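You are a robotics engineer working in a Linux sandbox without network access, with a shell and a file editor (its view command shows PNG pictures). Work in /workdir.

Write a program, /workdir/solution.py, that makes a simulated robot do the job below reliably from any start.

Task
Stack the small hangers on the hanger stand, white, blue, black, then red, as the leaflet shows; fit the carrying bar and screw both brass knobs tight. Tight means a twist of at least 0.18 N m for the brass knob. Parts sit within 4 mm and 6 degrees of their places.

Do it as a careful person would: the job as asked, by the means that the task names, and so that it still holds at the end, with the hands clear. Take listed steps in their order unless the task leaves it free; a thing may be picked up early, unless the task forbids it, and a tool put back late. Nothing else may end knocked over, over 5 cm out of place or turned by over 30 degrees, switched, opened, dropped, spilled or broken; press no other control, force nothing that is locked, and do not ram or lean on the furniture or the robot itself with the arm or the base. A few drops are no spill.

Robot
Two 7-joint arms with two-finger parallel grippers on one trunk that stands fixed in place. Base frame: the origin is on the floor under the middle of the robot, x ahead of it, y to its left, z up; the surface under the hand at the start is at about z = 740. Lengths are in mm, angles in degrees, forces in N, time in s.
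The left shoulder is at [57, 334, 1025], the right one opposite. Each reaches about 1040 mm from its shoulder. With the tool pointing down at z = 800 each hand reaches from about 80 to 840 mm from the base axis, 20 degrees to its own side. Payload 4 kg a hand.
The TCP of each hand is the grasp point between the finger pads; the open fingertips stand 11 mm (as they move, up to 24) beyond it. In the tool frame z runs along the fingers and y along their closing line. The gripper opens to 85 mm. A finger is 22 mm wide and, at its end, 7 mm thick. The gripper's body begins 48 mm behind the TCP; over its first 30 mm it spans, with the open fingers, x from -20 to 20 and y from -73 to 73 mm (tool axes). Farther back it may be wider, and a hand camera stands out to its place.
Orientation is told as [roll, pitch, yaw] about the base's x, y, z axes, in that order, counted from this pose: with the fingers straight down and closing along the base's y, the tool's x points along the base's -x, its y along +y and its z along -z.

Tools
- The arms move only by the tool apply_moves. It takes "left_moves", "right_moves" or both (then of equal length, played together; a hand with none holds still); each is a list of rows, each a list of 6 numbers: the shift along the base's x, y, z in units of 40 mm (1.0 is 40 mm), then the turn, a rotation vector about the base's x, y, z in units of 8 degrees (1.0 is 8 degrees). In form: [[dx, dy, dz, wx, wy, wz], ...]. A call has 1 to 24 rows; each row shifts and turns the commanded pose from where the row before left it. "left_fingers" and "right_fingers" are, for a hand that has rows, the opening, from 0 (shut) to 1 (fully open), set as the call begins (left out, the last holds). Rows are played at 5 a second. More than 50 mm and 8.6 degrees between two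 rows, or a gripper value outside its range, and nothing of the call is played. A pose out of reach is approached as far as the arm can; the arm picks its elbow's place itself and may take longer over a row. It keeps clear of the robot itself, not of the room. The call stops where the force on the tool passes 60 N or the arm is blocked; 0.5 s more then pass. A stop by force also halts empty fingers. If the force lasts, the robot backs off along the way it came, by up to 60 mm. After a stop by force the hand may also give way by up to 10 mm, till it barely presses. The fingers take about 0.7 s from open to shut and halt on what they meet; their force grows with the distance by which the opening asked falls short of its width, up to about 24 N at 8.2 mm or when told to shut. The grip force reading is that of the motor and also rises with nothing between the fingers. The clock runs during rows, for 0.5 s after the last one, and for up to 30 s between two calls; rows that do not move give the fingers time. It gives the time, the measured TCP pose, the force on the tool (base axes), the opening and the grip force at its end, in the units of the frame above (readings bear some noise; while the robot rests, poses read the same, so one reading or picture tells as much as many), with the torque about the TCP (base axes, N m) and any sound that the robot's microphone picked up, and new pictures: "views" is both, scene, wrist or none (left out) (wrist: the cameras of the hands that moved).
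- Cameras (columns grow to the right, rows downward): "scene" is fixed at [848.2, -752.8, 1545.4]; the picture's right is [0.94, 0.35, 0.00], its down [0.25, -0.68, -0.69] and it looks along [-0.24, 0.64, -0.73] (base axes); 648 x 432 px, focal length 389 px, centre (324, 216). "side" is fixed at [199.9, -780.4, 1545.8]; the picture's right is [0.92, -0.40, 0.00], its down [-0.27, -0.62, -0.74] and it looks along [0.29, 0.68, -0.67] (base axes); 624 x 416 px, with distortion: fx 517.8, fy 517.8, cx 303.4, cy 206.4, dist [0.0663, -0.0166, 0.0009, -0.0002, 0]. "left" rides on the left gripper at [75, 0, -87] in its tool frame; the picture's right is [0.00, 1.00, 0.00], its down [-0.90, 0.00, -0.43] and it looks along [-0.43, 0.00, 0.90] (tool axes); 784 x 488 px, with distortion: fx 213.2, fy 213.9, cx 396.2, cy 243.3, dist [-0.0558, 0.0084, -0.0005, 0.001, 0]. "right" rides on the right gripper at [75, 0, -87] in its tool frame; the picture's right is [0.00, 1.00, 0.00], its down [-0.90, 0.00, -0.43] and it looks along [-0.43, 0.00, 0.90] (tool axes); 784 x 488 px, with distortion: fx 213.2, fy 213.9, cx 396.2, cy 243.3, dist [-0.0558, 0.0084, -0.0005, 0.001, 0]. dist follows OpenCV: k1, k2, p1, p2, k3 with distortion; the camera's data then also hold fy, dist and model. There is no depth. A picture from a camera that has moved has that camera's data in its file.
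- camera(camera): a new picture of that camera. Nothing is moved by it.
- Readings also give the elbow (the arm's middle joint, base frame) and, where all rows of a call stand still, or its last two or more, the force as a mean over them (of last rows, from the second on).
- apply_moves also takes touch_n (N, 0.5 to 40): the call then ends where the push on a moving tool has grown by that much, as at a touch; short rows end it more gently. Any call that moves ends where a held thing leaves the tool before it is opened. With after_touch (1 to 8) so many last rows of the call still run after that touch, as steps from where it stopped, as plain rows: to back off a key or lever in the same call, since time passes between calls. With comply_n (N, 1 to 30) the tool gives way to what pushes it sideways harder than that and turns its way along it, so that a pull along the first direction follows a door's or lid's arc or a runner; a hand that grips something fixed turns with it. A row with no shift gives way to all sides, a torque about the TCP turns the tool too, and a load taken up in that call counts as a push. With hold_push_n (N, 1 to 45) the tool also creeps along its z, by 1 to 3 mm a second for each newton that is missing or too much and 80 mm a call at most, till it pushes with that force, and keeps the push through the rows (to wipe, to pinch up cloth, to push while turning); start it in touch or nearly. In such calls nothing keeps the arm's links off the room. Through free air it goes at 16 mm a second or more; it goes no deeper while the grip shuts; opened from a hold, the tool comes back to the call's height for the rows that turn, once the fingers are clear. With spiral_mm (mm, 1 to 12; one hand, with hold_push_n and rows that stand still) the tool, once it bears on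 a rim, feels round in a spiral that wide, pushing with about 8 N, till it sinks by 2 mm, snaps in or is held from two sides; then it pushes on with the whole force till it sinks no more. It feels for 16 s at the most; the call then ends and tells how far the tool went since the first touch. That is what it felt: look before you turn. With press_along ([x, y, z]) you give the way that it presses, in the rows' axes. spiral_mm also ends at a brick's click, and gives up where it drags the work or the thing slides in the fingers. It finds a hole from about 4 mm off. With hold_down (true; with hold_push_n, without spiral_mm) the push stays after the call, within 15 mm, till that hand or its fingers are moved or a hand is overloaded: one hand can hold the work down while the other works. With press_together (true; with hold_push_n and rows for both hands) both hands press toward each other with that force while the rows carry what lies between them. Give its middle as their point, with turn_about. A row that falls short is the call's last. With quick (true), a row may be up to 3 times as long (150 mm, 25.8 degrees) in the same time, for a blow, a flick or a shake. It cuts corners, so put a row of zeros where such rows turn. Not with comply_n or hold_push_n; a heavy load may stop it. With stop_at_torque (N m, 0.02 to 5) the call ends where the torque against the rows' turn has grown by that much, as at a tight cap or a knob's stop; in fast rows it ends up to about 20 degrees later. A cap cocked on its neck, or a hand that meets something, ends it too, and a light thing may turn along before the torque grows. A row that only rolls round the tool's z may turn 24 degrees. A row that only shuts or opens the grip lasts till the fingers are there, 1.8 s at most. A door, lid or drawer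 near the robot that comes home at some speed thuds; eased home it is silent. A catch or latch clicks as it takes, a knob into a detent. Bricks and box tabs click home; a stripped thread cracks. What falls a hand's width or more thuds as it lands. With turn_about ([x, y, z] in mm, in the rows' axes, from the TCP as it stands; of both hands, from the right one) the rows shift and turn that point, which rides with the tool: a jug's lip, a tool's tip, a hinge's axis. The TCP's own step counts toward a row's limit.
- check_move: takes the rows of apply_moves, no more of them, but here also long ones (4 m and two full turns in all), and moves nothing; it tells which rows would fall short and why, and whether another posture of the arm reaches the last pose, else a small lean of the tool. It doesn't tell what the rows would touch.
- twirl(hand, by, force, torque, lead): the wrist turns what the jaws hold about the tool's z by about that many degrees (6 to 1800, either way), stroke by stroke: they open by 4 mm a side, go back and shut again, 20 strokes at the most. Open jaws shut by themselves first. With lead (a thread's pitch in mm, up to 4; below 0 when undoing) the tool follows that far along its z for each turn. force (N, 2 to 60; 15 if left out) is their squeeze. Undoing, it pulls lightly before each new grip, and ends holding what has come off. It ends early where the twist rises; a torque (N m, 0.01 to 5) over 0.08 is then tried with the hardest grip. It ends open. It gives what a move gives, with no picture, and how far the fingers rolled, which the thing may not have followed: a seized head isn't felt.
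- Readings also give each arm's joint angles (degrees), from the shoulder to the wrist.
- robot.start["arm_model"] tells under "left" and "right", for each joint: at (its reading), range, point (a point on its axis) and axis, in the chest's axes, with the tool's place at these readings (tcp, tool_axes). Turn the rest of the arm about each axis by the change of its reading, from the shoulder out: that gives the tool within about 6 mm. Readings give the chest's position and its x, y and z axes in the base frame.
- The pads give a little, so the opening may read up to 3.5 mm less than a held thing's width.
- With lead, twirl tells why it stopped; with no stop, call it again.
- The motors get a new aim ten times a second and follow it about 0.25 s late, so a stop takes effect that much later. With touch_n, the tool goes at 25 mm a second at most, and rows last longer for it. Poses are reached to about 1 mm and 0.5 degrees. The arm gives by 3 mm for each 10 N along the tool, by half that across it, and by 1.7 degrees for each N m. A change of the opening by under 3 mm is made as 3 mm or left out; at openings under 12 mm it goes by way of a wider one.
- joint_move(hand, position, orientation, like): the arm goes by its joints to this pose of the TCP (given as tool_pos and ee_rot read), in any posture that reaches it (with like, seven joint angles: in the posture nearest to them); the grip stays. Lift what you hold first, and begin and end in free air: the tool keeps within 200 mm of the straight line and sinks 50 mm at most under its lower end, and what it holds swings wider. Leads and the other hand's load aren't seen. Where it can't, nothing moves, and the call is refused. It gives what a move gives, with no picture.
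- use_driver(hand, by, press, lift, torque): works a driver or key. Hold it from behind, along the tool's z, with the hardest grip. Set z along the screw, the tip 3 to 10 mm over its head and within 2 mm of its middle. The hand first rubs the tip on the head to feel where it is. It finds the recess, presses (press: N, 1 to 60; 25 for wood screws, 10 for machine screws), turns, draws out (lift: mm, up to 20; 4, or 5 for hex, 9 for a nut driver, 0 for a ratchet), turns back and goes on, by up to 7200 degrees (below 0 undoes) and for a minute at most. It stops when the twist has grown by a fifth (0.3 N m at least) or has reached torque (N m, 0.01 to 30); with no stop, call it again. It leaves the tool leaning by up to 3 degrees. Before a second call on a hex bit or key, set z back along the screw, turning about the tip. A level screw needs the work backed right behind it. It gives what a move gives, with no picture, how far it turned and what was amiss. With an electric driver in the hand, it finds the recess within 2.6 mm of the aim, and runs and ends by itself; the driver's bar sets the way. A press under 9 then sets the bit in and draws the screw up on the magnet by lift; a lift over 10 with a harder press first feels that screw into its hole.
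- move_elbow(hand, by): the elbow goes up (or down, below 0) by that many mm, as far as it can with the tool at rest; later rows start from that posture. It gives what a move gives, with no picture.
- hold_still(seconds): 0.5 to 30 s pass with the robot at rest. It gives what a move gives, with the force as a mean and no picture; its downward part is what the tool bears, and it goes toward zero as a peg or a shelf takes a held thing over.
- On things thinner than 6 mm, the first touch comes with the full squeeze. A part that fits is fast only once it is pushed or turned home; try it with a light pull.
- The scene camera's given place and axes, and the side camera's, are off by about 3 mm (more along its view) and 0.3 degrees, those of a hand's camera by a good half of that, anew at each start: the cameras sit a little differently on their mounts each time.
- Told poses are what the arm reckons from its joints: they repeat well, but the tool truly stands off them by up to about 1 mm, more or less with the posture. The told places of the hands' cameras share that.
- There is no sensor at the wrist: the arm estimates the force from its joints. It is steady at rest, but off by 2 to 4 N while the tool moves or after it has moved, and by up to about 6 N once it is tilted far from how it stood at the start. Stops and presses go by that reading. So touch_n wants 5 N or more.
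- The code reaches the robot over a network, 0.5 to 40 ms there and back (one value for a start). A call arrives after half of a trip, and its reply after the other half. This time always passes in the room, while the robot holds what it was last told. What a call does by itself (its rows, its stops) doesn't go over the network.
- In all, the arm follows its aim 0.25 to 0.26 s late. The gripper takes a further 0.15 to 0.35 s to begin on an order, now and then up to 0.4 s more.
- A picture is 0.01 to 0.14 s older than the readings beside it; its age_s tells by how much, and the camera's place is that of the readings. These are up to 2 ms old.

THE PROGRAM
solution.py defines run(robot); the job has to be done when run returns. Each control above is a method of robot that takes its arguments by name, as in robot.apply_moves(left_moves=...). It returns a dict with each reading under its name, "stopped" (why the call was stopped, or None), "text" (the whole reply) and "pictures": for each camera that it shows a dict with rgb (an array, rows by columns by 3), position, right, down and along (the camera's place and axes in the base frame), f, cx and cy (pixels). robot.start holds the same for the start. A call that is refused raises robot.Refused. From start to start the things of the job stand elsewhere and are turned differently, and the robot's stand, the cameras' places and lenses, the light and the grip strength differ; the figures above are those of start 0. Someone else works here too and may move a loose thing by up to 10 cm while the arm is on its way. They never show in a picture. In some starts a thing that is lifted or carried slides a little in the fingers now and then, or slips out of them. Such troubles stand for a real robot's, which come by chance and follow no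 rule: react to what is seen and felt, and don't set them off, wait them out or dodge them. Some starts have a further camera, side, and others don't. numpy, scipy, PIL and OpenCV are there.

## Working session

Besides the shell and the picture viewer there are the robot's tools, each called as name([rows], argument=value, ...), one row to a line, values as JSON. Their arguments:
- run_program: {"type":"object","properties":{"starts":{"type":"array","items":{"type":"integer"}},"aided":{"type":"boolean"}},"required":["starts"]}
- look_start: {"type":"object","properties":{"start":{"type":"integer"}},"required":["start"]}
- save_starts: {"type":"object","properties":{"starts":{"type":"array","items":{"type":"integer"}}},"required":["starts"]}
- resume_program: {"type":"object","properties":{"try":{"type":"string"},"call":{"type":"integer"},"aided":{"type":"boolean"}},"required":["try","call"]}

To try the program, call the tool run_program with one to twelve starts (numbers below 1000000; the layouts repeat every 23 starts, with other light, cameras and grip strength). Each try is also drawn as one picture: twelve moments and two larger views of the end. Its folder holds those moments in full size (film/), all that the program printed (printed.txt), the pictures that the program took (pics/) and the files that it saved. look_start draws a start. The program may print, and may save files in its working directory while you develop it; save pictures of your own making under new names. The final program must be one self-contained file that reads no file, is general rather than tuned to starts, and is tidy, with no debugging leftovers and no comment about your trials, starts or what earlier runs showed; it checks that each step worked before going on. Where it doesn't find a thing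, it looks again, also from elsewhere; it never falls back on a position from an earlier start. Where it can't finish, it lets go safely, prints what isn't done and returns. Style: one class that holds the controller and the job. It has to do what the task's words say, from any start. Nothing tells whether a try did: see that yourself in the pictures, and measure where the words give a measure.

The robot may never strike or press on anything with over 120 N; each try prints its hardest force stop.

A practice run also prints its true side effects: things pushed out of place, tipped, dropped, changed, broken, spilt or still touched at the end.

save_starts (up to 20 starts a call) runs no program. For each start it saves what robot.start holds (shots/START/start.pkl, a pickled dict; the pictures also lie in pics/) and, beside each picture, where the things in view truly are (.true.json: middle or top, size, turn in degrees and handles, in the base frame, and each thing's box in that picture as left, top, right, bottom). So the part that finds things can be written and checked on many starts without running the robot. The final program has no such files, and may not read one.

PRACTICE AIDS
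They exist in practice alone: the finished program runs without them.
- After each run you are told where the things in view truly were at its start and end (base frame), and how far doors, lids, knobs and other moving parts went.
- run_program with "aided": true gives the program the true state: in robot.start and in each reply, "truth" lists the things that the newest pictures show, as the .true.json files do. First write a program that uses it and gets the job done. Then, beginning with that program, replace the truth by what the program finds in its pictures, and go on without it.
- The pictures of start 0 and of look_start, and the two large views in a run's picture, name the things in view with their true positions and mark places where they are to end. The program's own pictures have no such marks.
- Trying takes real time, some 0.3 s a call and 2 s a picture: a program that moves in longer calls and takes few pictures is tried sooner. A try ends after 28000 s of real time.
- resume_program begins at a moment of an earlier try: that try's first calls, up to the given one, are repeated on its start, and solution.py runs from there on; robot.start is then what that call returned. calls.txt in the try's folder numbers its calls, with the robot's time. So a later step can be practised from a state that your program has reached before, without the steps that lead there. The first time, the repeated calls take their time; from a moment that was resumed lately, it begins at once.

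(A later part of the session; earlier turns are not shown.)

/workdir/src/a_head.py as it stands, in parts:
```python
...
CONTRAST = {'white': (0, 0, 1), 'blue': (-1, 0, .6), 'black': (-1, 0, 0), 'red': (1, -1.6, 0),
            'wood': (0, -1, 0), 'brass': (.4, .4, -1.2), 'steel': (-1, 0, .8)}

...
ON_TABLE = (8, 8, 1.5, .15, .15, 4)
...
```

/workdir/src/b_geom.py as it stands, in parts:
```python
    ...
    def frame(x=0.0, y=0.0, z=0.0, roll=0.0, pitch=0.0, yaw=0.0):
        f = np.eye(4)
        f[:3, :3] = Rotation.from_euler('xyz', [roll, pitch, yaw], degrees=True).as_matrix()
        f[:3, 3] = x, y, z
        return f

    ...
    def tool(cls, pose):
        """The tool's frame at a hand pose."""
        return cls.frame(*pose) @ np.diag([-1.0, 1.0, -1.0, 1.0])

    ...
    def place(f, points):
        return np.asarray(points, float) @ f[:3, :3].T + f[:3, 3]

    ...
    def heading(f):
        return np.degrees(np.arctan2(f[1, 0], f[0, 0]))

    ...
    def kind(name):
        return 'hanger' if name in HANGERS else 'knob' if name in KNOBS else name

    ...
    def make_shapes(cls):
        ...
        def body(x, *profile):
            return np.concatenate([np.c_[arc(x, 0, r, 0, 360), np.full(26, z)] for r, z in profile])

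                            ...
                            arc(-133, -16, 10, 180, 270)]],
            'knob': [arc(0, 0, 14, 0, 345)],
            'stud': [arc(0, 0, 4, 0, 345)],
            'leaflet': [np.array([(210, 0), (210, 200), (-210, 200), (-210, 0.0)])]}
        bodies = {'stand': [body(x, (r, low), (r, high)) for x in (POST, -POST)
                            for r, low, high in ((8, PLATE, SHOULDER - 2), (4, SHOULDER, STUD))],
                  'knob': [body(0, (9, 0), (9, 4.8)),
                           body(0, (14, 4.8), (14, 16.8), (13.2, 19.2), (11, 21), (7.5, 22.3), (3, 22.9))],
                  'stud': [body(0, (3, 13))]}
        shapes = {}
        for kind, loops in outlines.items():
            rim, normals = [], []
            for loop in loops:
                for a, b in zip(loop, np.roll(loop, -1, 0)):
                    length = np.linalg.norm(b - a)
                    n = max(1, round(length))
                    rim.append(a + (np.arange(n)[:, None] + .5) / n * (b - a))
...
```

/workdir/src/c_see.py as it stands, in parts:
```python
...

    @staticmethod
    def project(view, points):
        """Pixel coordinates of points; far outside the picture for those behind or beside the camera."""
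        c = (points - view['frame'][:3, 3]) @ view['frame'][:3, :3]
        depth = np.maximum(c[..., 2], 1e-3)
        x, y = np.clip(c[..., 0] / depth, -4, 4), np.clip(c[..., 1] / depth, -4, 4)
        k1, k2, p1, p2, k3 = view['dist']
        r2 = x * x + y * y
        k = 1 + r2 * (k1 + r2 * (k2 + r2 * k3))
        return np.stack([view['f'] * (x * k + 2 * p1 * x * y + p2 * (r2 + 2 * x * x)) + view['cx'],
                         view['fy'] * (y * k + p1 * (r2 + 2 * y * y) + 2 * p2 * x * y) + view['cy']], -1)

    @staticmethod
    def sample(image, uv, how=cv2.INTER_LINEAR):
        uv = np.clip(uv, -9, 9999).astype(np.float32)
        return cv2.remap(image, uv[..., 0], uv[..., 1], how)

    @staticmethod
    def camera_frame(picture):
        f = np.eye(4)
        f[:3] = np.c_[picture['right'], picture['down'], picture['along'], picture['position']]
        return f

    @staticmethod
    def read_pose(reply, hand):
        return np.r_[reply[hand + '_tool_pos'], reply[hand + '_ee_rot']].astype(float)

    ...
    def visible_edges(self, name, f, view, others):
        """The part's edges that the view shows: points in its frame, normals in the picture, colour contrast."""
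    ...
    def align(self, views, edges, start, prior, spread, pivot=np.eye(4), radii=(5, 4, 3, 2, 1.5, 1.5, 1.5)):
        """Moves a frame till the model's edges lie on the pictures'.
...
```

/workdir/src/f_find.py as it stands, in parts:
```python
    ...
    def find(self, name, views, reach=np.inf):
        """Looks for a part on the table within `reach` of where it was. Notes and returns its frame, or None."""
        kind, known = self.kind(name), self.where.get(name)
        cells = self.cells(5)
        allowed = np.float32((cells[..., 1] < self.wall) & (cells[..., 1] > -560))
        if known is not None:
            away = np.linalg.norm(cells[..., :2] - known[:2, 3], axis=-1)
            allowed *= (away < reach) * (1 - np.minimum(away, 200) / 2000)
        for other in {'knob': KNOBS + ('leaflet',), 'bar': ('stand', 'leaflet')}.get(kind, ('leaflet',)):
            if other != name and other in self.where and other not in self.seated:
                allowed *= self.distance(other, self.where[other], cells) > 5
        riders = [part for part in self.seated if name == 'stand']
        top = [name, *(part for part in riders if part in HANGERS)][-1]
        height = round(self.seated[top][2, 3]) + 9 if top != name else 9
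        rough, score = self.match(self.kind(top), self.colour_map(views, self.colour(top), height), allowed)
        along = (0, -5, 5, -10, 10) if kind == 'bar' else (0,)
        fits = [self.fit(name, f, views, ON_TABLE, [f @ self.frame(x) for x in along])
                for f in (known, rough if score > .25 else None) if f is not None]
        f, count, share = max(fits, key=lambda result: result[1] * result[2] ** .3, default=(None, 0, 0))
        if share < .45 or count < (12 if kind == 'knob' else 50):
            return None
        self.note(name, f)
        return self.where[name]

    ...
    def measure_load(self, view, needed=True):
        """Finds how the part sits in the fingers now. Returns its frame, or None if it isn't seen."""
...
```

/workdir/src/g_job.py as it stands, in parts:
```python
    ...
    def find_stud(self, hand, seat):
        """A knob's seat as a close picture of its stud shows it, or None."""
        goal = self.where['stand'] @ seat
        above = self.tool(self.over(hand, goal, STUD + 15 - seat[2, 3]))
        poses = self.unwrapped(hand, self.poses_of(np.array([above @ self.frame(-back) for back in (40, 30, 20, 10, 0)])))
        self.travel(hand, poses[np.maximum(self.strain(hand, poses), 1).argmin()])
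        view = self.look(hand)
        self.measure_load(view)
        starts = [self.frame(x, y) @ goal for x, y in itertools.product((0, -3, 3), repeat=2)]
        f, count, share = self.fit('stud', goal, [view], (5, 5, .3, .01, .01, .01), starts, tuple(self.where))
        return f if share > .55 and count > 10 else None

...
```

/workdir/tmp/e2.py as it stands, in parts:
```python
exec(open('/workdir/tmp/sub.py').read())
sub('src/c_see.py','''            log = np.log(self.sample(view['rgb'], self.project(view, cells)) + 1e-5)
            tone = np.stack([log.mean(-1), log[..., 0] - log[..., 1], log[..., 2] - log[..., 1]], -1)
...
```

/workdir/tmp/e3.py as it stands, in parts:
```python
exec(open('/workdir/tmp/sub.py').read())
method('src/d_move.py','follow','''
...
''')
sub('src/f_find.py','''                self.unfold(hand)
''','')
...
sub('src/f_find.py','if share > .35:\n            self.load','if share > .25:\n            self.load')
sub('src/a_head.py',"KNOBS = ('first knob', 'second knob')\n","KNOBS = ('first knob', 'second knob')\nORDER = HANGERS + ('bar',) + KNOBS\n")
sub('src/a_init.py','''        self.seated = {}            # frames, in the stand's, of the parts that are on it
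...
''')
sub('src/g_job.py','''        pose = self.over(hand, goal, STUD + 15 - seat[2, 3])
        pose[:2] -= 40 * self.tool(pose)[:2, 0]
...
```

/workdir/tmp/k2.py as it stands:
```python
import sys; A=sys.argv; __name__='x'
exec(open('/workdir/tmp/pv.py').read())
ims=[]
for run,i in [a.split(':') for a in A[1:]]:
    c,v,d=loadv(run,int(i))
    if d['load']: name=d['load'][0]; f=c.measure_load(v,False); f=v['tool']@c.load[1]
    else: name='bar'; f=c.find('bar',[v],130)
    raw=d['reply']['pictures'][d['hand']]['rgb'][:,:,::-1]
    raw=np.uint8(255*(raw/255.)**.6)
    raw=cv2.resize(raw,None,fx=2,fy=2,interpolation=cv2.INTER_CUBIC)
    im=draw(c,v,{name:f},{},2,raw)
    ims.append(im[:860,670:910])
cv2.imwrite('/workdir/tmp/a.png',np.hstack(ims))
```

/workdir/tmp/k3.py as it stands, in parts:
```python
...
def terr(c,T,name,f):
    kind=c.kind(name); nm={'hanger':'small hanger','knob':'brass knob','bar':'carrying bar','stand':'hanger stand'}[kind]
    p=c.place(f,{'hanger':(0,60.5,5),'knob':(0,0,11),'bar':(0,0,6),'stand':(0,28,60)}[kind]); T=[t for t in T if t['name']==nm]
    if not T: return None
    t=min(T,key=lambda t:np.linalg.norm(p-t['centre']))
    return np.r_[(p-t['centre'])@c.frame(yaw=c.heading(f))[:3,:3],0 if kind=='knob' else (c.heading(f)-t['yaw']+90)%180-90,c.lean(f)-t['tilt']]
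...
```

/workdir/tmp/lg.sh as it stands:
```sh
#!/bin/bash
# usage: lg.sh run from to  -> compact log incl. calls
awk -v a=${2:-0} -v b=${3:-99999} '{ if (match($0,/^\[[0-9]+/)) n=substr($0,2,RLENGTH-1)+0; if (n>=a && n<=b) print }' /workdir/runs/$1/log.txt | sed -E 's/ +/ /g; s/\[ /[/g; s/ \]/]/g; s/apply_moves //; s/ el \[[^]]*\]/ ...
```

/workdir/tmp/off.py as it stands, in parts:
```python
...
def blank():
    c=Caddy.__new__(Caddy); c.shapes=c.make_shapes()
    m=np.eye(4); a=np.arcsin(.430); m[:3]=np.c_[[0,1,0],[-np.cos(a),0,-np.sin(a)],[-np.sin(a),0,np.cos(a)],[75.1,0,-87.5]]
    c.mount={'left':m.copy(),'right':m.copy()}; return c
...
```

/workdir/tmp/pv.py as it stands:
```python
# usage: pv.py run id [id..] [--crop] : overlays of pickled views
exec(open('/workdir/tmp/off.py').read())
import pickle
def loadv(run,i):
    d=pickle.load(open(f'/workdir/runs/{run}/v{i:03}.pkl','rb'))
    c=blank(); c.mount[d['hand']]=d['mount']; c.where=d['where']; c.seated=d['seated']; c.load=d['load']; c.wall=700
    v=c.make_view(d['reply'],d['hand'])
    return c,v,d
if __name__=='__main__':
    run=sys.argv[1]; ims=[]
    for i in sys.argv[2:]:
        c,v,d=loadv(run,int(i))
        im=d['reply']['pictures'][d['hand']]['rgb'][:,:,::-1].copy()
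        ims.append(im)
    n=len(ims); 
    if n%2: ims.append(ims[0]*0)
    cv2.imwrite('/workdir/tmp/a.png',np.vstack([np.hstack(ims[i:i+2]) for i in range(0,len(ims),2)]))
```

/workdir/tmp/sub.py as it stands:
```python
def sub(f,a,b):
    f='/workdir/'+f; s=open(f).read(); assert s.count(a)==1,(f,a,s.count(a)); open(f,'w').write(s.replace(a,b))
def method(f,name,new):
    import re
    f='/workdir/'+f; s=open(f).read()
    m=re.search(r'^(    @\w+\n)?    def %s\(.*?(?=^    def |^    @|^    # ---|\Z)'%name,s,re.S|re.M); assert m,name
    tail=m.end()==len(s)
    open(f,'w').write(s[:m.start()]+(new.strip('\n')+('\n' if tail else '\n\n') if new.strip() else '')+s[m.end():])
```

View /workdir/tmp/a.png

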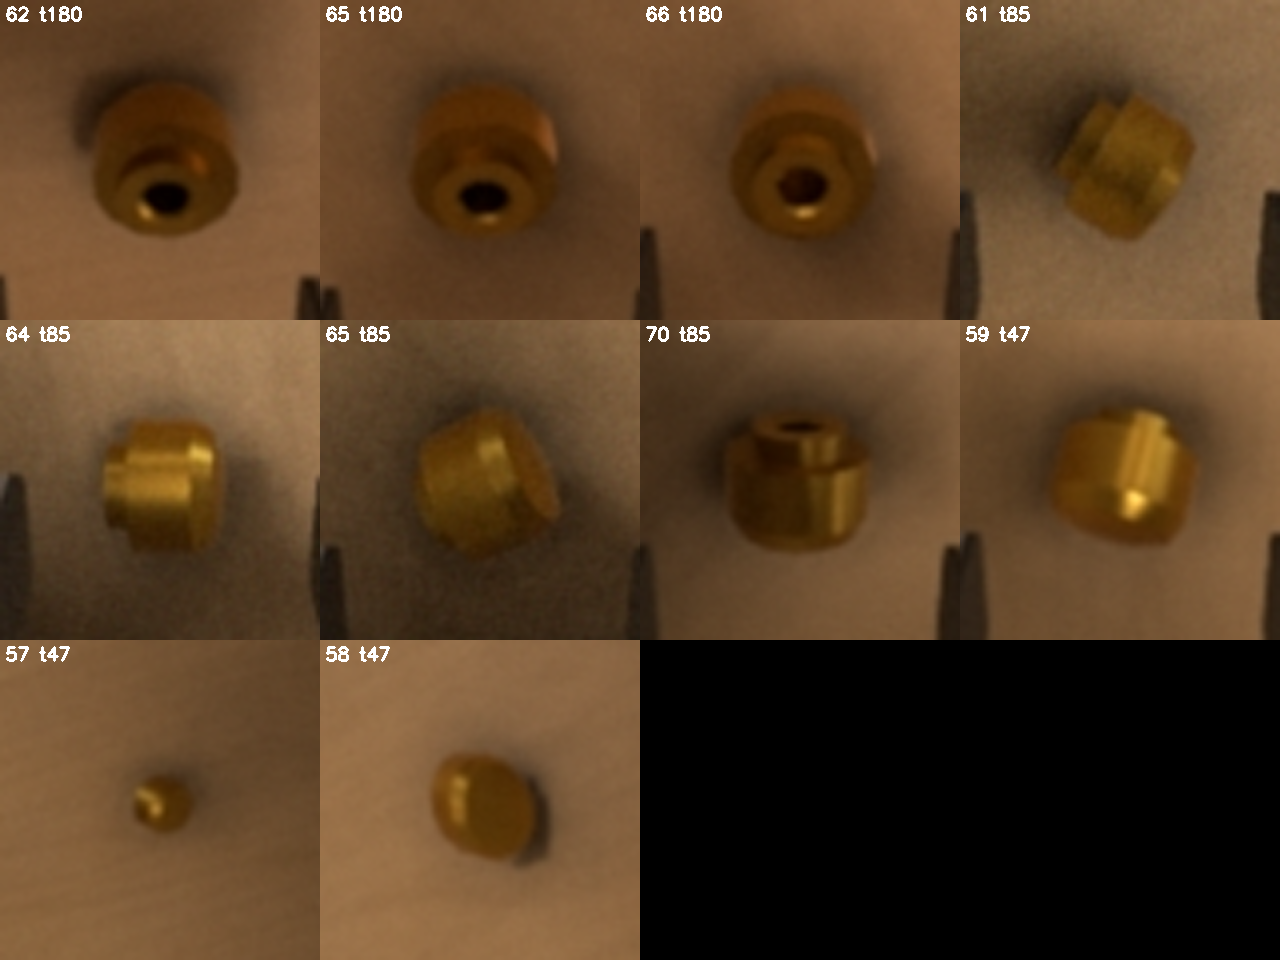

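```bash
cd /workdir; cat > tmp/x.py <<'E'
exec(open('/workdir/tmp/sub.py').read())
sub('src/b_geom.py',"'stud': [body(0, (3, 13))]}","'stud': [body(0, (4, 0), (4, 12), (3, 13))]}")
sub('src/a_head.py',"'steel': (-1, 0, .8)}","'steel': (0, .5, .5)}")
sub('src/g_job.py',"""itertools.product((0, -3, 3), repeat=2)]
        f, count, share = self.fit('stud', goal, [view], (5, 5, .3, .01, .01, .01), starts, tuple(self.where))
""","""itertools.product((0, -2.5, 2.5), repeat=2)]
        f, count, share = self.fit('stud', goal, [view], (3, 3, .3, .01, .01, .01), starts, tuple(self.where),
                                   radii=(3, 2, 2, 1.5, 1.5, 1.5))
""")
method('src/c_see.py','fit','''
    @staticmethod
    def merit(result):
        _, count, share = result
        return count * share ** .3

    def fit(self, name, prior, views, spread, starts=None, ignore=(), **how):
        """The best of the alignments of a part that begin at `starts`: its frame, and the count and share of edges."""
        def edges(f, view):
            riders = {part: f @ seat for part, seat in self.seated.items() if name == 'stand'}
            others = {**self.where, **riders, **view.get('load', {})}
            return self.visible_edges(name, f, view, {k: v for k, v in others.items() if k not in (name, *ignore)})

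        fits = []
        for start in starts or [prior]:
            fits.append(self.align(views, edges, start, prior, spread, **how))
            if fits[-1][2] > .95:
                break
        if name == 'bar':       # only its ends and holes tell its place along itself
            best, how['radii'] = max(fits, key=self.merit)[0], (2.5, 1.5, 1.5)
            fits += [self.align(views, edges, best @ self.frame(x), prior, spread, **how) for x in range(-42, 43, 3)]
        return max(fits, key=self.merit)
''')
sub('src/f_find.py',"""        along = (0, -5, 5, -10, 10) if kind == 'bar' else (0,)
        fits = [self.fit(name, f, views, ON_TABLE, [f @ self.frame(x) for x in along])
                for f in (known, rough if score > .25 else None) if f is not None]
        f, count, share = max(fits, key=lambda result: result[1] * result[2] ** .3, default=(None, 0, 0))
""","""        fits = [self.fit(name, f, views, ON_TABLE) for f in (known, rough if score > .25 else None) if f is not None]
        f, count, share = max(fits, key=self.merit, default=(None, 0, 0))
""")
E
python3 tmp/x.py; cat tmp/k3.py | head -30; for r in 4 14 17; do echo "# $r"; grep -E "fit (find|measure_load) bar|PICK bar" runs/025_start$r/log.txt | sed -E 's/ +/ /g; s/ d \[[^]]*\]//' | cut -c1-170 | head -16; done
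```

```text
import sys; A=sys.argv; __name__='x'
exec(open('/workdir/tmp/pv.py').read())
import re,os
def terr(c,T,name,f):
    kind=c.kind(name); nm={'hanger':'small hanger','knob':'brass knob','bar':'carrying bar','stand':'hanger stand'}[kind]
    p=c.place(f,{'hanger':(0,60.5,5),'knob':(0,0,11),'bar':(0,0,6),'stand':(0,28,60)}[kind]); T=[t for t in T if t['name']==nm]
    if not T: return None
    t=min(T,key=lambda t:np.linalg.norm(p-t['centre']))
    return np.r_[(p-t['centre'])@c.frame(yaw=c.heading(f))[:3,:3],0 if kind=='knob' else (c.heading(f)-t['yaw']+90)%180-90,c.lean(f)-t['tilt']]
def evalu(runs,want,verbose=True):
  E=[]
  for run in runs:
    load=None; out=[]
    for line in open(f'/workdir/runs/{run}/log.txt'):
        if 'PICK' in line: load=None
        m=re.search(r'fit measure_load (.*) \[(\d+)\]',line)
        if m and Caddy.kind(m[1])==want:
            c,v,d=loadv(run,int(m[2]))
            if load: c.load=load
            R=[]; fit=c.fit; c.fit=lambda *a,**k:(R.append(fit(*a,**k)),R[-1])[1]
            t=time.time(); f=c.measure_load(v,False); load=c.load; e=terr(c,d['reply']['truth'],m[1],f)
            if e is None: continue
            E.append(np.r_[e,R[-1][2],time.time()-t]); out.append(f"{m[2]}:{e[0]:.1f},{e[1]:.1f},{e[2]:.1f}|{R[-1][2]:.2f}")
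    if verbose: print(run,*out)
  E=np.array(E); print('mean',E.mean(0),'\nsd',E.std(0),'\nmax',np.abs(E).max(0),'min share',E[:,5].min())
if len(A)>1: evalu(A[2:],A[1])
# 4
[15 t26] fit find bar [3, 4, 7, 8] [809.6 43.2 738.5 -0. -0. -96. ] n397 sh0.89 err [-1.4 -0.8 -1.5] -0.0 tilt 0
[52 t94] fit find bar [11, 12, 13, 14] [810. 43.1 738. -0. -0. -96.2] n425 sh0.95 err [-1. -0.9 -2. ] -0.2 tilt 0
[150 t280] PICK bar right [-61. 2. 30.1 -5. -28. 0. ]
[156 t291] fit find bar [39] [811.8 43.7 739.5 0. -0. -96.6] n116 sh0.69 err [ 0.8 -0.3 -0.5] -0.6 tilt 0
[162 t301] fit measure_load bar [40] [811.8 43.9 783.3 0.1 0.5 82.9] n136 sh0.92 err [ 0.9 -0.1 -0.7] -0.1 tilt 0
[189 t350] fit find bar [41, 42, 43, 44] [781.4 33.8 738.1 -0. -0. -90.3] n360 sh0.94 err [-29.6 -10.2 -45.9] 6.7 tilt 0
[189 t350] PICK bar left [-58. -2. 30. 5. -20. 0.]
[193 t359] fit find bar [45] [782.5 44.8 740.9 0. 0. -90.5] n90 sh0.53 err [-28.5 0.8 -43.1] 6.5 tilt 0
[193 t359] fit find bar [45] [714.2 61.9 740.4 0. 0. -52.8] n51 sh0.49 err [-96.8 17.9 -43.6] 44.2 tilt 0
[193 t359] PICK bar left [-58. -2. 30. 5. -20. 0.]
[195 t362] fit find bar [46] [782.7 49.9 741.2 0. -0. -90.4] n82 sh0.50 err [-28.3 5.9 -42.8] 6.6 tilt 0
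[195 t362] fit find bar [46] [714.5 60.9 740.2 0. 0. -52.9] n54 sh0.56 err [-96.5 16.9 -43.8] 44.1 tilt 0
[201 t372] fit measure_load bar [47] [790.4 59.1 784.3 0.2 -0.4 -90.5] n105 sh0.64 err [-0.7 17.2 0.3] -0.5 tilt 180
[203 t376] fit measure_load bar [48] [722.6 34.7 938.6 0.2 0.5 -85.3] n91 sh0.60 err [-1.4 11.7 0.6] -0.3 tilt 180
[206 t381] fit measure_load bar [49] [631.2 46.8 869. 0.2 0.3 -84.9] n89 sh0.49 err [-2.8 24.7 -2. ] 0.1 tilt 178
[210 t387] fit measure_load bar [50] [631.1 38.5 851.6 0.4 -0.7 -85.3] n90 sh0.46 err [-2.9 30.5 -6.4] 0.7 tilt 176
# 14
[16 t27] fit find bar [3, 4, 7, 8] [770.3 105.6 739.3 -0. 0. -88.1] n398 sh0.97 err [ 1.3 0.6 -0.7] -0.1 tilt 0
[115 t218] PICK bar left [ -8. -2. 30. 5. -20. 0.]
[122 t232] fit find bar [33] [769.5 110.7 741.2 0. 0. -87.7] n127 sh0.75 err [0.5 5.7 1.2] 0.3 tilt 0
[122 t232] fit find bar [33] [770.8 77.3 741.3 0. 0. -87.7] n111 sh0.54 err [ 1.8 -27.7 1.3] 0.3 tilt 0
[128 t241] fit measure_load bar [34] [769.3 109.9 783.9 -0.1 -0. -87.2] n164 sh0.97 err [-0.7 4.9 -0.1] -0.2 tilt 0
[131 t245] fit measure_load bar [35] [667.2 82.6 935.7 0.3 2.6 -94.7] n125 sh0.78 err [ 0.1 10.3 1.7] 0.3 tilt 5
[133 t249] fit measure_load bar [36] [576.1 87. 872.9 0. 0.5 -96.3] n121 sh0.75 err [0.1 8.9 0.9] 0.7 tilt 4
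[137 t255] fit measure_load bar [37] [575.8 87.3 862.9 -0.1 0.2 -96.3] n117 sh0.74 err [-0.2 8.3 0.9] 0.7 tilt 4
[140 t260] fit measure_load bar [38] [674.2 140.5 935.1 0.1 2.2 -96.2] n125 sh0.79 err [ 1.2 13.3 1.1] -0.2 tilt 5
[142 t263] fit measure_load bar [39] [577.1 87.4 873.9 0.2 0.6 -96.5] n119 sh0.77 err [ 1.1 13.3 1.9] 0.5 tilt 4
[146 t269] fit measure_load bar [40] [577.6 86.1 863.6 -0.4 0.1 -96.5] n112 sh0.72 err [ 0.6 12.1 1.6] 0.5 tilt 4
[149 t273] fit measure_load bar [41] [675.9 132. 938.1 0.3 -1.1 -96.7] n125 sh0.79 err [ 0.9 11.2 2.1] 0.3 tilt 4
[151 t278] fit measure_load bar [42] [577.1 89.6 871.8 -0. 0.8 -96.5] n119 sh0.76 err [ 1.1 12.5 1.8] 0.5 tilt 4
[155 t283] fit measure_load bar [43] [577.2 88.7 863.6 0. 0.2 -96.4] n113 sh0.73 err [ 0.2 11.7 1.6] 0.6 tilt 4
[158 t288] fit measure_load bar [44] [675. 137.9 936.3 0.1 2.7 -95.9] n121 sh0.79 err [ 0.9 14.6 2.3] 0.1 tilt 6
[160 t292] fit measure_load bar [45] [577.5 87. 872.3 0.2 0.2 -96.3] n117 sh0.77 err [ 1.5 15. 1.3] -0.3 tilt 4
# 17
[16 t28] fit find bar [3, 4, 7, 8] [856.6 -13.5 739.4 -0. 0. -87.2] n378 sh0.98 err [-0.4 0.5 -0.6] -0.2 tilt 0
[122 t237] fit find bar [33] [857.4 -13.8 739.6 0. 0. -87.3] n161 sh0.86 err [ 0.4 0.1 -0.4] -0.3 tilt 0
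[130 t252] fit find bar [34] [769.6 105.2 740.1 0. -0. -89. ] n41 sh0.24 err [3.6 0.2 0.1] 6.0 tilt 0
[130 t252] fit find bar [34] [767.2 120.9 739.9 -0. -0. -94.8] n143 sh0.69 err [ 1.2 15.9 -0.1] 0.2 tilt 0
[130 t252] PICK bar left [ 8. 2. 30. -5. 20. 0.]
[136 t265] fit find bar [35] [768.4 121.2 740.4 0. -0. -94.2] n67 sh0.48 err [ 2.4 16.2 0.4] 0.8 tilt 0
[136 t265] fit find bar [35] [766.8 99. 740.4 0. 0. -94.2] n65 sh0.54 err [ 0.8 -6. 0.4] 0.8 tilt 0
[142 t275] fit measure_load bar [36] [785.7 139. 784.7 -0.1 -0.9 86.5] n88 sh0.49 err [ 0.7 14.9 0.7] -0.5 tilt 2
[145 t281] fit measure_load bar [37] [583.5 120.6 939.4 0.5 0.3 84.5] n38 sh0.20 err [-1.5 6.6 11.4] -4.5 tilt 28
[148 t285] fit measure_load bar [38] [501.8 135. 779.5 -0.1 -1.6 85.9] n67 sh0.42 err [ 1.8 27.8 -0.5] -2.1 tilt 17
[153 t293] fit find bar [39] [498.6 117.5 740.3 0.3 0. 86.5] n121 sh0.79 err [ 1.6 27.5 0.3] -0.5 tilt 0
[153 t293] fit find bar [39] [497. 90.2 740.3 0. -0. -93.5] n156 sh0.93 err [-0. 0.2 0.3] -0.5 tilt 0
[176 t334] fit find bar [40, 41, 42, 43] [495.9 90.1 739.3 0. 0. -93.2] n233 sh0.98 err [-1.1 0.1 -0.7] -0.2 tilt 0
[176 t334] PICK bar right [-29.1 0. 27.1 0. -10. 0. ]
[180 t343] fit find bar [44] [497.6 89.5 739. -0. 0. -93.1] n147 sh0.71 err [ 0.6 -0.5 -1. ] -0.1 tilt 0
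[180 t343] fit find bar [44] [497.6 89.4 739. -0. 0. -93.1] n147 sh0.71 err [ 0.6 -0.6 -1. ] -0.1 tilt 0
```

```bash
cd /workdir; python3 tmp/k3.py bar 025_start4 025_start14 025_start17 025_start11 025_start12 | cut -c1-700; python3 tmp/k2.py 025_start4:46 025_start4:47 025_start4:49 025_start14:33 025_start14:34 025_start14:36 025_start17:35 025_start17:36
```

```text
025_start4 40:0.0,-0.9,-0.7|0.92 47:-2.6,-1.1,3.1|0.82 48:-6.2,-0.5,0.5|0.63 49:-25.7,-0.6,-4.2|0.49 50:-33.9,-0.7,-9.5|0.45 51:-25.2,0.2,-6.3|0.64 52:-29.3,-0.8,-6.7|0.55 53:-34.6,-0.8,-11.0|0.42 54:-31.4,0.4,-7.3|0.62 55:-28.8,-0.1,-6.1|0.58 56:-32.3,-0.6,-7.7|0.52
025_start14 34:0.7,-0.6,0.9|0.95 35:-0.2,-1.0,3.7|0.74 36:0.3,-1.0,1.5|0.74 37:0.6,-1.0,-0.1|0.74 38:1.4,-0.6,3.0|0.76 39:-5.1,-0.4,0.8|0.77 40:-5.9,-0.6,-0.5|0.70 41:-0.2,-0.3,1.0|0.78 42:0.0,-0.2,0.1|0.76 43:-0.2,-1.1,0.1|0.72 44:1.3,-0.7,2.6|0.77 45:0.2,-0.2,1.1|0.75 46:0.0,-0.5,-0.3|0.74 47:-0.6,-0.1,-1.3|0.79 48:0.4,-0.2,-0.8|0.79 49:0.0,-0.2,-1.8|0.76 50:0.9,-0.4,-1.3|0.79 51:-0.2,-0.6,-1.0|0.79 52:0.6,-0.8,-0.6|0.73 53:-0.4,-0.2,-1.1|0.94 60:-2.1,0.4,-0.5|0.99 61:-1.7,0.1,-0.1|0.99 62:-1.1,-0.6,-0.7|0.67 63:-0.8,-0.0,-0.8|0.65Traceback (most recent call last):
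  File "/workdir/tmp/k3.py", line 26, in <module>
    if len(A)>1: evalu(A[2:],A[1])
                 ~~~~~^^^^^^^^^^^^
  File "/workdir/tmp/k3.py", line 21, in evalu
    t=time.time(); f=c.measure_load(v,False); load=c.load; e=terr(c,d['reply']['truth'],m[1],f)
                                                             ~~~~^^^^^^^^^^^^^^^^^^^^^^^^^^^^^^
  File "/workdir/tmp/k3.py", line 6, in terr
    p=c.place(f,{'hanger':(0,60.5,5),'knob':(0,0,11),'bar':(0,0,6),'stand':(0,28,60)}[kind]); T=[t for t in T if t['name']==nm]
  File "<string>", line 96, in place
TypeError: 'NoneType' object is not subscriptable
```

View /workdir/tmp/a.png

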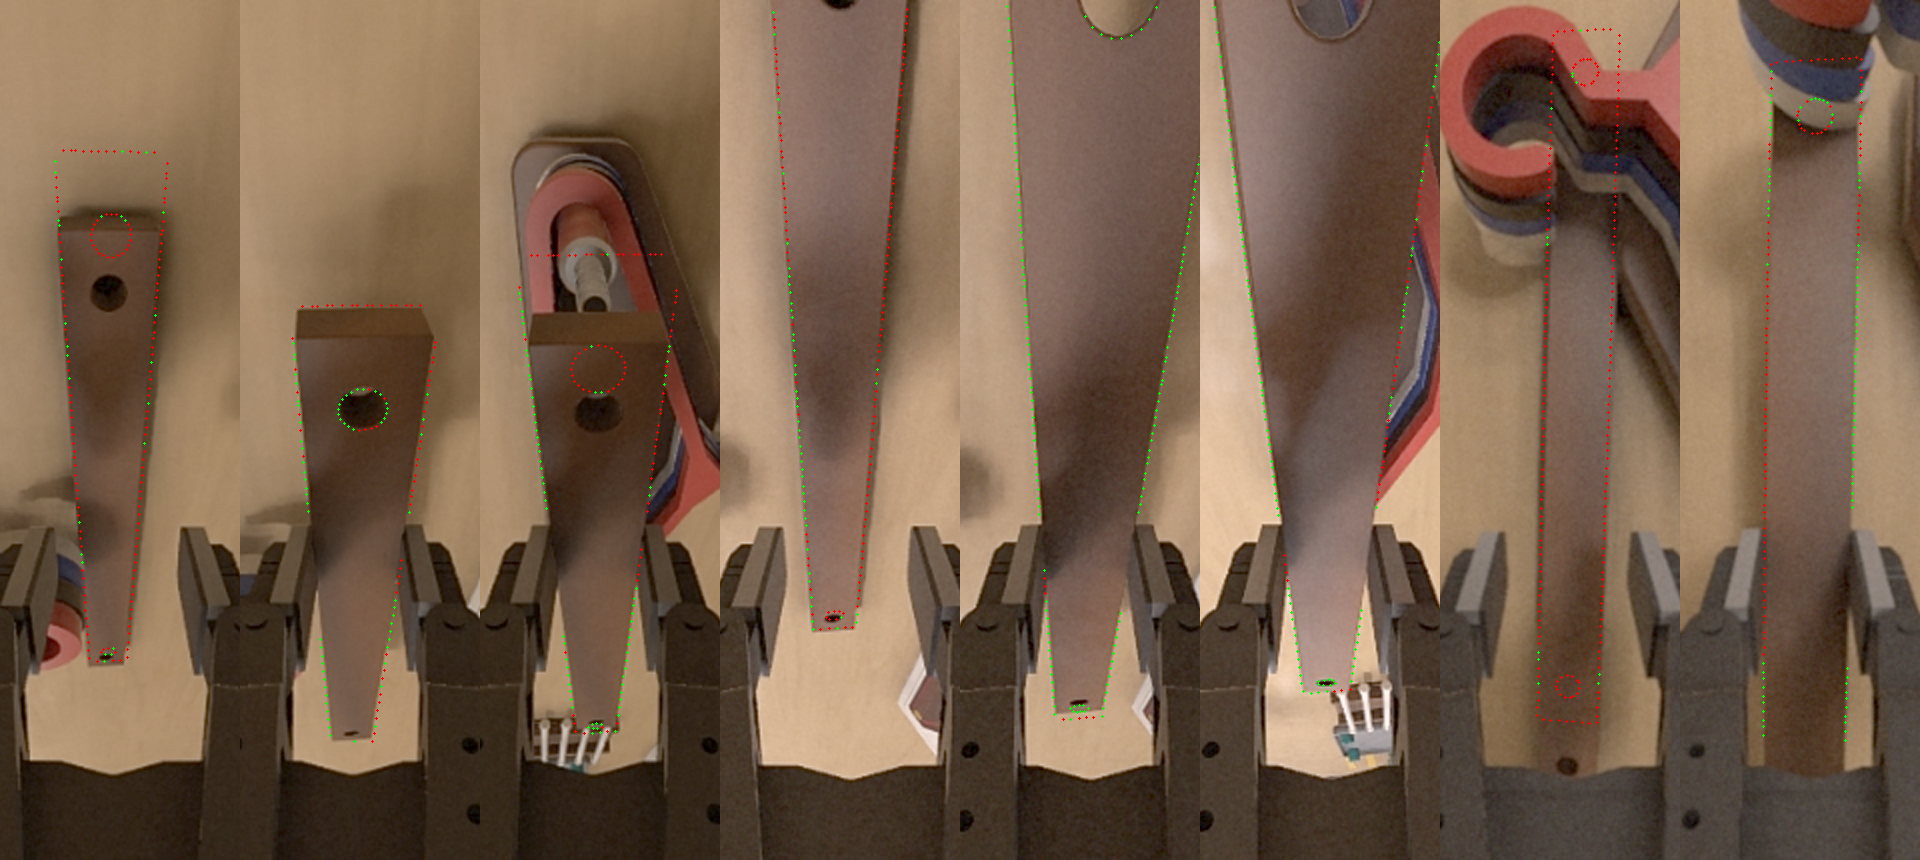

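```bash
cd /workdir; cat > tmp/n2.py <<'E'
import sys; B=sys.argv; sys.argv=sys.argv[:1]
exec(open('/workdir/tmp/k3.py').read())
for a in B[1:]:
    run,i=a.split(':'); c,v,d=loadv(run,int(i)); R=[]
    al=c.align; c.align=lambda *a,**k:(R.append(al(*a,**k)),R[-1])[1]
    if d['load']: c.measure_load(v,False)
    else: c.fit('bar',c.where['bar'],[v],ON_TABLE)
    print(a,[ (t['centre'],t['yaw'],t['tilt'],t.get('size')) for t in d['reply']['truth'] if 'bar' in t['name']])
    print(' '.join(f"{terr(c,d['reply']['truth'],'bar',f)[0]:.0f}:{n:.0f}/{s:.2f}" for f,n,s in R[-29:]))
E
python3 tmp/n2.py 025_start4:47 025_start4:49 025_start4:50 025_start14:39 025_start17:35;  W=230 tmp/lg.sh 025_start4 195 206 | cut -c1-200
```

```text
025_start4:47 [([791.0, 42.0, 790.0], -90.0, 180, [276.0, 26.0, 13.0])]
-33:69/0.39 -43:23/0.12 -48:20/0.11 -46:24/0.13 -44:26/0.13 -41:34/0.17 -40:38/0.18 -37:48/0.23 -33:65/0.33 -30:78/0.40 -28:79/0.43 -25:90/0.50 -22:94/0.54 -20:100/0.59 -17:105/0.64 -14:98/0.62 -12:97/0.65 -11:90/0.64 -7:85/0.62 -3:109/0.82 -2:100/0.79 1:57/0.47 1:57/0.50 2:47/0.43 3:40/0.38 4:36/0.36 8:32/0.33 8:31/0.34 6:31/0.35
025_start4:49 [([634.0, 22.0, 877.0], -85.0, 178, [276.0, 26.0, 13.0])]
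-12:97/0.58 -12:96/0.57 -19:89/0.50 -11:101/0.55 -11:103/0.55 -49:43/0.22 -46:49/0.25 -43:53/0.27 -42:55/0.28 -39:65/0.30 -36:70/0.33 -32:70/0.35 -30:81/0.42 -27:93/0.50 -25:89/0.49 -22:79/0.45 -19:85/0.50 -16:81/0.49 -13:79/0.50 -11:76/0.49 -10:76/0.51 -9:67/0.46 -6:53/0.37 -4:58/0.42 -4:61/0.46 -4:58/0.45 -5:41/0.33 -4:50/0.41 -7:39/0.33
025_start4:50 [([634.0, 8.0, 864.0], -86.0, 176, [276.0, 26.0, 13.0])]
-23:85/0.50 -23:86/0.51 -23:87/0.51 -31:72/0.41 -26:90/0.49 -56:26/0.14 -53:28/0.14 -49:40/0.20 -48:54/0.27 -46:53/0.27 -43:59/0.26 -39:71/0.33 -36:80/0.39 -34:96/0.48 -30:92/0.48 -28:87/0.47 -25:80/0.44 -24:77/0.44 -20:75/0.44 -18:73/0.44 -14:70/0.44 -13:73/0.48 -12:71/0.48 -8:66/0.46 -6:75/0.53 -5:62/0.45 -5:63/0.46 -17:58/0.44 -11:57/0.45
025_start14:39 [([576.0, 74.0, 878.0], -97.0, 4, [276.0, 26.0, 13.0])]
-16:94/0.62 -16:96/0.63 -16:98/0.64 -16:100/0.65 -16:102/0.66 -16:102/0.67 -16:104/0.68 -16:107/0.69 -16:109/0.71 -16:111/0.71 -15:112/0.72 -15:111/0.72 -15:111/0.72 -13:116/0.75 -13:118/0.76 -13:113/0.72 -13:108/0.69 -11:102/0.65 -10:93/0.57 -11:90/0.53 -10:83/0.48 -2:81/0.45 -13:84/0.46 -11:75/0.41 -10:64/0.35 7:14/0.07 -13:70/0.35 -15:62/0.33 -11:64/0.35
025_start17:35 [([766.0, 105.0, 746.0], -95.0, 0, [276.0, 26.0, 13.0])]
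-20:68/0.50 -31:64/0.46 -28:67/0.47 -28:64/0.45 -38:62/0.43 -33:60/0.41 -35:64/0.45 -23:61/0.43 -29:65/0.45 -27:67/0.47 -25:65/0.46 -23:66/0.47 -23:64/0.47 -20:65/0.46 -17:64/0.46 -16:64/0.46 -14:66/0.50 -12:67/0.51 -12:65/0.51 -11:71/0.56 -16:68/0.56 -16:69/0.57 -16:67/0.55 -15:67/0.54 -14:67/0.52 -7:69/0.53 4:66/0.49 1:73/0.55 6:64/0.47
[195 t362] . left 1 [781.4 102.6 815. 4.9 -20.2 -90.5] F [-0.3 -2. 0.5] Tz 0.06 gap 37.8 0.1 q7 -87.4 -96 
[195 t362] match bar [719. 54. 740. 0. 0. -54.] 0.36
[195 t362] fit find bar [46] [782.7 49.9 741.2 0. -0. -90.4] d [-5.1 0.1 1.2 0. -0. 0.] n82 sh0.50 err [-28.3 5.9 -42.8] 6.6 tilt 0
[195 t362] fit find bar [46] [714.5 60.9 740.2 0. 0. -52.9] d [-8.2 0.4 0.2 0. 0. 1.1] n54 sh0.56 err [-96.5 16.9 -43.8] 44.1 tilt 0
[196 t364] . left 3 [780.9 107.8 799.5 4.6 -19.9 -89.9] F [-1.1 -1.5 0.3] Tz 0.06 gap 37.8 0.1 q7 -86.9 -95 
[197 t365] . left 2 [781.2 108.1 796.3 5. -20.2 -90.6] F [-0.8 -2.2 0.5] Tz 0.11 gap 37.8 0.1 q7 -85.6 -94 
[197 t365] LOWER left [781. 108. 770. 5. -20. -90.4]
[198 t367] . left 8 [780.9 108.8 769.8 5.2 -19.8 -90.6] F [-1.5 -2.2 0.8] Tz 0.18 gap 37.8 0.0 q7 -84.2 -93 
[198 t367] lower -> -0.22701584459866808
[199 t369] . left 5 [780.9 108.8 770. 5.2 -19.8 -90.7] F [-1.1 -2.4 1.3] Tz 0.17 gap 26.5 32.9 q7 -84.2 -93 
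[200 t371] . left 8 [789.4 116.5 814.3 5.2 -19.7 -90.6] F [0.4 -1.2 -3.5] Tz 0.01 gap 26.5 33.2 q7 -87.9 -95 
[201 t372] . left 1 [789.1 116.7 813.8 5.2 -19.7 -90.6] F [0.6 -1.1 -3.1] Tz 0.01 gap 26.5 32.8 q7 -87.8 -95 
[201 t372] fit measure_load bar [47] [790.4 59.1 784.3 0.2 -0.4 -90.5] d [-1.1 -0.4 0.8 0.1 -0.7 0.] n105 sh0.64 err [-0.7 17.2 0.3] -0.5 tilt 180
[201 t372] THREAD_ON left [0. 0. 95. 0. 0. 0.]
[201 t372] AIM left [0. 0. 95. 0. 0. 0.]
[202 t375] . left 9 [716. 96.4 968.1 5.2 -19.3 -85.5] F [0.4 -3.9 -2.] Tz 0.08 gap 26.5 32.9 q7 -91.9 -105 
[203 t376] . left 1 [716. 96.4 967.9 5.2 -19.3 -85.5] F [0.6 -4. -2.] Tz 0.07 gap 26.5 32.1 q7 -91.9 -105 
[203 t376] fit measure_load bar [48] [722.6 34.7 938.6 0.2 0.5 -85.3] d [4.7 -0.1 0.5 -0.1 0.5 0.1] n91 sh0.60 err [-1.4 11.7 0.6] -0.3 tilt 180
[203 t376] match hanger [632. 39. 740. 0. 0. -87.] 0.58
[203 t376] fit find stand [48] [631.7 33.7 739. -0. 0. -85.7] d [-1.2 -0.2 -1. -0. 0. 0.] n138 sh0.76 err [-0.4 0.8 -1.] 0.3 tilt 0
[203 t376] fit find stand [48] [634.2 39.1 740.5 0. -0. -86.3] d [0. 2.2 0.5 0. -0. 0.7] n102 sh0.58 err [2.1 5.9 0.5] -0.3 tilt 0
[204 t379] . left 5 [625. 95.4 902. 4.8 -19.9 -86.] F [0.7 -3.2 -2.4] Tz -0.08 gap 26.5 32.8 q7 -78.8 -97 
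[205 t380] . move_elbow left 0 [625.4 95. 902.3 4.9 -19.9 -86.] F [-1.2 -1.1 -2.9] Tz -0.01 gap 26.5 32.8 q7 -88.2 -97 
[206 t381] . left 1 [625.4 95.3 902.2 4.9 -19.9 -86.] F [-1.1 -1. -2.7] Tz -0.01 gap 26.5 32.9 q7 -88.1 -97 
[206 t381] fit measure_load bar [49] [631.2 46.8 869. 0.2 0.3 -84.9] d [-13.5 0.9 -4.5 0.3 0.4 1.1] n89 sh0.49 err [-2.8 24.7 -2.] 0.1 tilt 178
[206 t381] fit aim stand [49] [631.9 32.1 740.1 -0. 0. -85.7] d [1.7 0. 0.1 -0. 0. -0.] n25 sh0.77 err [-0.2 -0.9 0.1] 0.3 tilt 0
[206 t381] fit aim stand [48, 49] [631.2 33.3 738.8 -0. -0. -85.5] d [0.4 -0.5 -1.2 -0. -0. 0.2] n151 sh0.71 err [-0.8 0.5 -1.2] 0.5 tilt 0
```

```bash
cd /workdir; cat > tmp/n3.py <<'E'
import sys; B=sys.argv; sys.argv=sys.argv[:1]
exec(open('/workdir/tmp/k3.py').read())
c=blank()
for f in sorted(glob.glob('runs/02[145]_*/log.txt')+glob.glob('runs/017_*/log.txt')):
    run=f.split('/')[1]; S=[]
    for line in open(f):
        if 'PICK' in line: S.append((line.split('PICK')[1].strip(),[]))
        m=re.search(r'fit measure_load (.*) \[(\d+)\]',line)
        if m and S: S[-1][1].append(int(m[2]))
    for pk,ids in S:
        P=[]
        for i in ids:
            d=pickle.load(open(f'runs/{run}/v{i:03}.pkl','rb')); r=d['reply']
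            if not d['load'] or not r.get('truth'): continue
            T=c.tool(c.read_pose(r,d['hand'])); name=d['load'][0]; kind=c.kind(name)
            p=c.place(T@d['load'][1],{'hanger':(0,60.5,5),'knob':(0,0,11),'bar':(0,0,6)}[kind])
            L_=[t for t in r['truth'] if t['name']=={'hanger':'small hanger','knob':'brass knob','bar':'carrying bar'}[kind]]
            if not L_: continue
            t=min(L_,key=lambda t:np.linalg.norm(p-t['centre']))
            if t['centre'][2]<870 and P: continue
            if not P: A0=np.linalg.inv(T)@c.frame(yaw=c.heading(T@d['load'][1]))
            P.append(np.r_[(np.array(t['centre'])-T[:3,3])@T[:3,:3]@A0[:3,:3],t['tilt']])
        if len(P)>1 and np.abs(np.array(P)-P[0])[:,:3].max()>2.5:
            print(run,re.sub(' +',' ',pk),'|',' '.join('%.0f,%.0f,%.0f t%.0f;'%(*(p-P[0])[:3],p[3]) for p in P[:8]))
E
python3 tmp/n3.py | cut -c1-220
```

```text
017_start1 blue left [ 4.1 -13. 27.1 0. 10. 0. ] | 0,0,0 t0; 0,0,-4 t2; 1,-0,-4 t1;
017_start1 black right [ 50. -13. 25.5 0. 0. 0. ] | 0,0,0 t0; -1,1,-4 t4; -0,0,-4 t0;
017_start1 red right [ 0. -13. 25.5 0. 0. 0. ] | 0,0,0 t0; 0,1,-5 t1; 1,1,-4 t1;
017_start1 bar left [ 8. 2. 30. -5. 20. 0.] | 0,0,0 t0; -1,-1,-2 t4; -1,-0,-2 t2; -0,-0,-3 t2; -1,-0,-3 t1;
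017_start3 bar left [ -7.9 -4.1 32. 10. -20. -0. ] | 0,0,0 t0; 1,-0,0 t1; 0,-0,0 t0; -1,-1,-3 t3; -0,0,-2 t1; -0,0,-2 t1; 0,-0,-3 t1; -0,0,-3 t1;
021_start15 white right [ 41.3 50.3 27.1 0. -10. -24. ] | 0,0,0 t0; -1,0,-2 t2; -0,-0,-3 t0;
021_start5 blue left [-61.3 41.4 27.1 0. 10. 24. ] | 0,0,0 t0; 0,-1,-0 t2; 0,-0,0 t3; 0,-0,-1 t9; 0,0,-1 t6; -0,-0,-2 t8; 0,0,-2 t5; 0,0,-5 t7;
021_start7 bar left [-20.9 0. 27.1 0. 10. 0. ] | 0,0,0 t180; 0,0,-3 t177; 1,-0,-2 t179; 1,-0,-1 t177; 1,-0,-2 t178; 0,0,-0 t177; 1,-0,-0 t178; 1,-0,-3 t175;
024_start15 white right [ 41.3 50.3 27.1 0. -10. -24. ] | 0,0,0 t0; -0,-1,-5 t5; 0,-0,-5 t0;
024_start15 red right [ 0. -13. 25.5 0. 0. 180. ] | 0,0,0 t0; -0,-1,-4 t1; -1,-1,-4 t0;
025_start1 blue left [ 0. -13. 25.5 0. 0. 0. ] | 0,0,0 t0; 0,-1,-7 t2; 1,-1,-6 t0;
025_start1 red right [ 4.1 -13. 27.1 0. 10. 0. ] | 0,0,0 t0; -1,0,-10 t4; -0,1,-10 t1;
025_start13 blue left [ 0. -13. 25.5 0. 0. 180. ] | 0,0,0 t0; 0,-0,-5 t1; 1,0,-4 t0;
025_start13 red right [ 0. -13. 25.5 0. 0. 0. ] | 0,0,0 t0; 0,-0,-8 t2; -0,0,-8 t0;
025_start14 white right [-20.9 -13. 27.1 0. -10. 180. ] | 0,0,0 t0; -0,-0,-4 t3; -0,0,-3 t0;
025_start14 blue left [ 0. -13. 25.5 0. 0. 0. ] | 0,0,0 t0; 1,-1,-12 t7; 0,-1,-11 t1;
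025_start14 red right [ 0. -13. 25.5 0. 0. 0. ] | 0,0,0 t0; -1,0,-4 t1; -1,0,-5 t0;
025_start14 bar left [ -8. -2. 30. 5. -20. 0.] | 0,0,0 t0; 0,1,-4 t5; -0,1,-3 t4; -1,1,-6 t5; -0,1,-7 t4; -0,1,-6 t4; -1,1,-7 t4; -2,1,-9 t6;
025_start17 bar left [ 8. 2. 30. -5. 20. 0.] | 0,0,0 t2; 4,-1,-9 t28;
025_start4 white right [ 0. -13. 25.5 0. 0. 0. ] | 0,0,0 t0; -0,-0,-3 t1; 0,0,-3 t0;
025_start4 blue left [ 0. -13. 25.5 0. 0. 180. ] | 0,0,0 t0; -0,-1,-9 t6; 0,-1,-10 t1;
025_start4 bar left [-58. -2. 30. 5. -20. 0.] | 0,0,0 t180; -1,-0,0 t180; -1,1,-2 t178; -1,1,2 t177; -1,2,2 t177; 0,1,6 t176; -0,1,7 t177;
```

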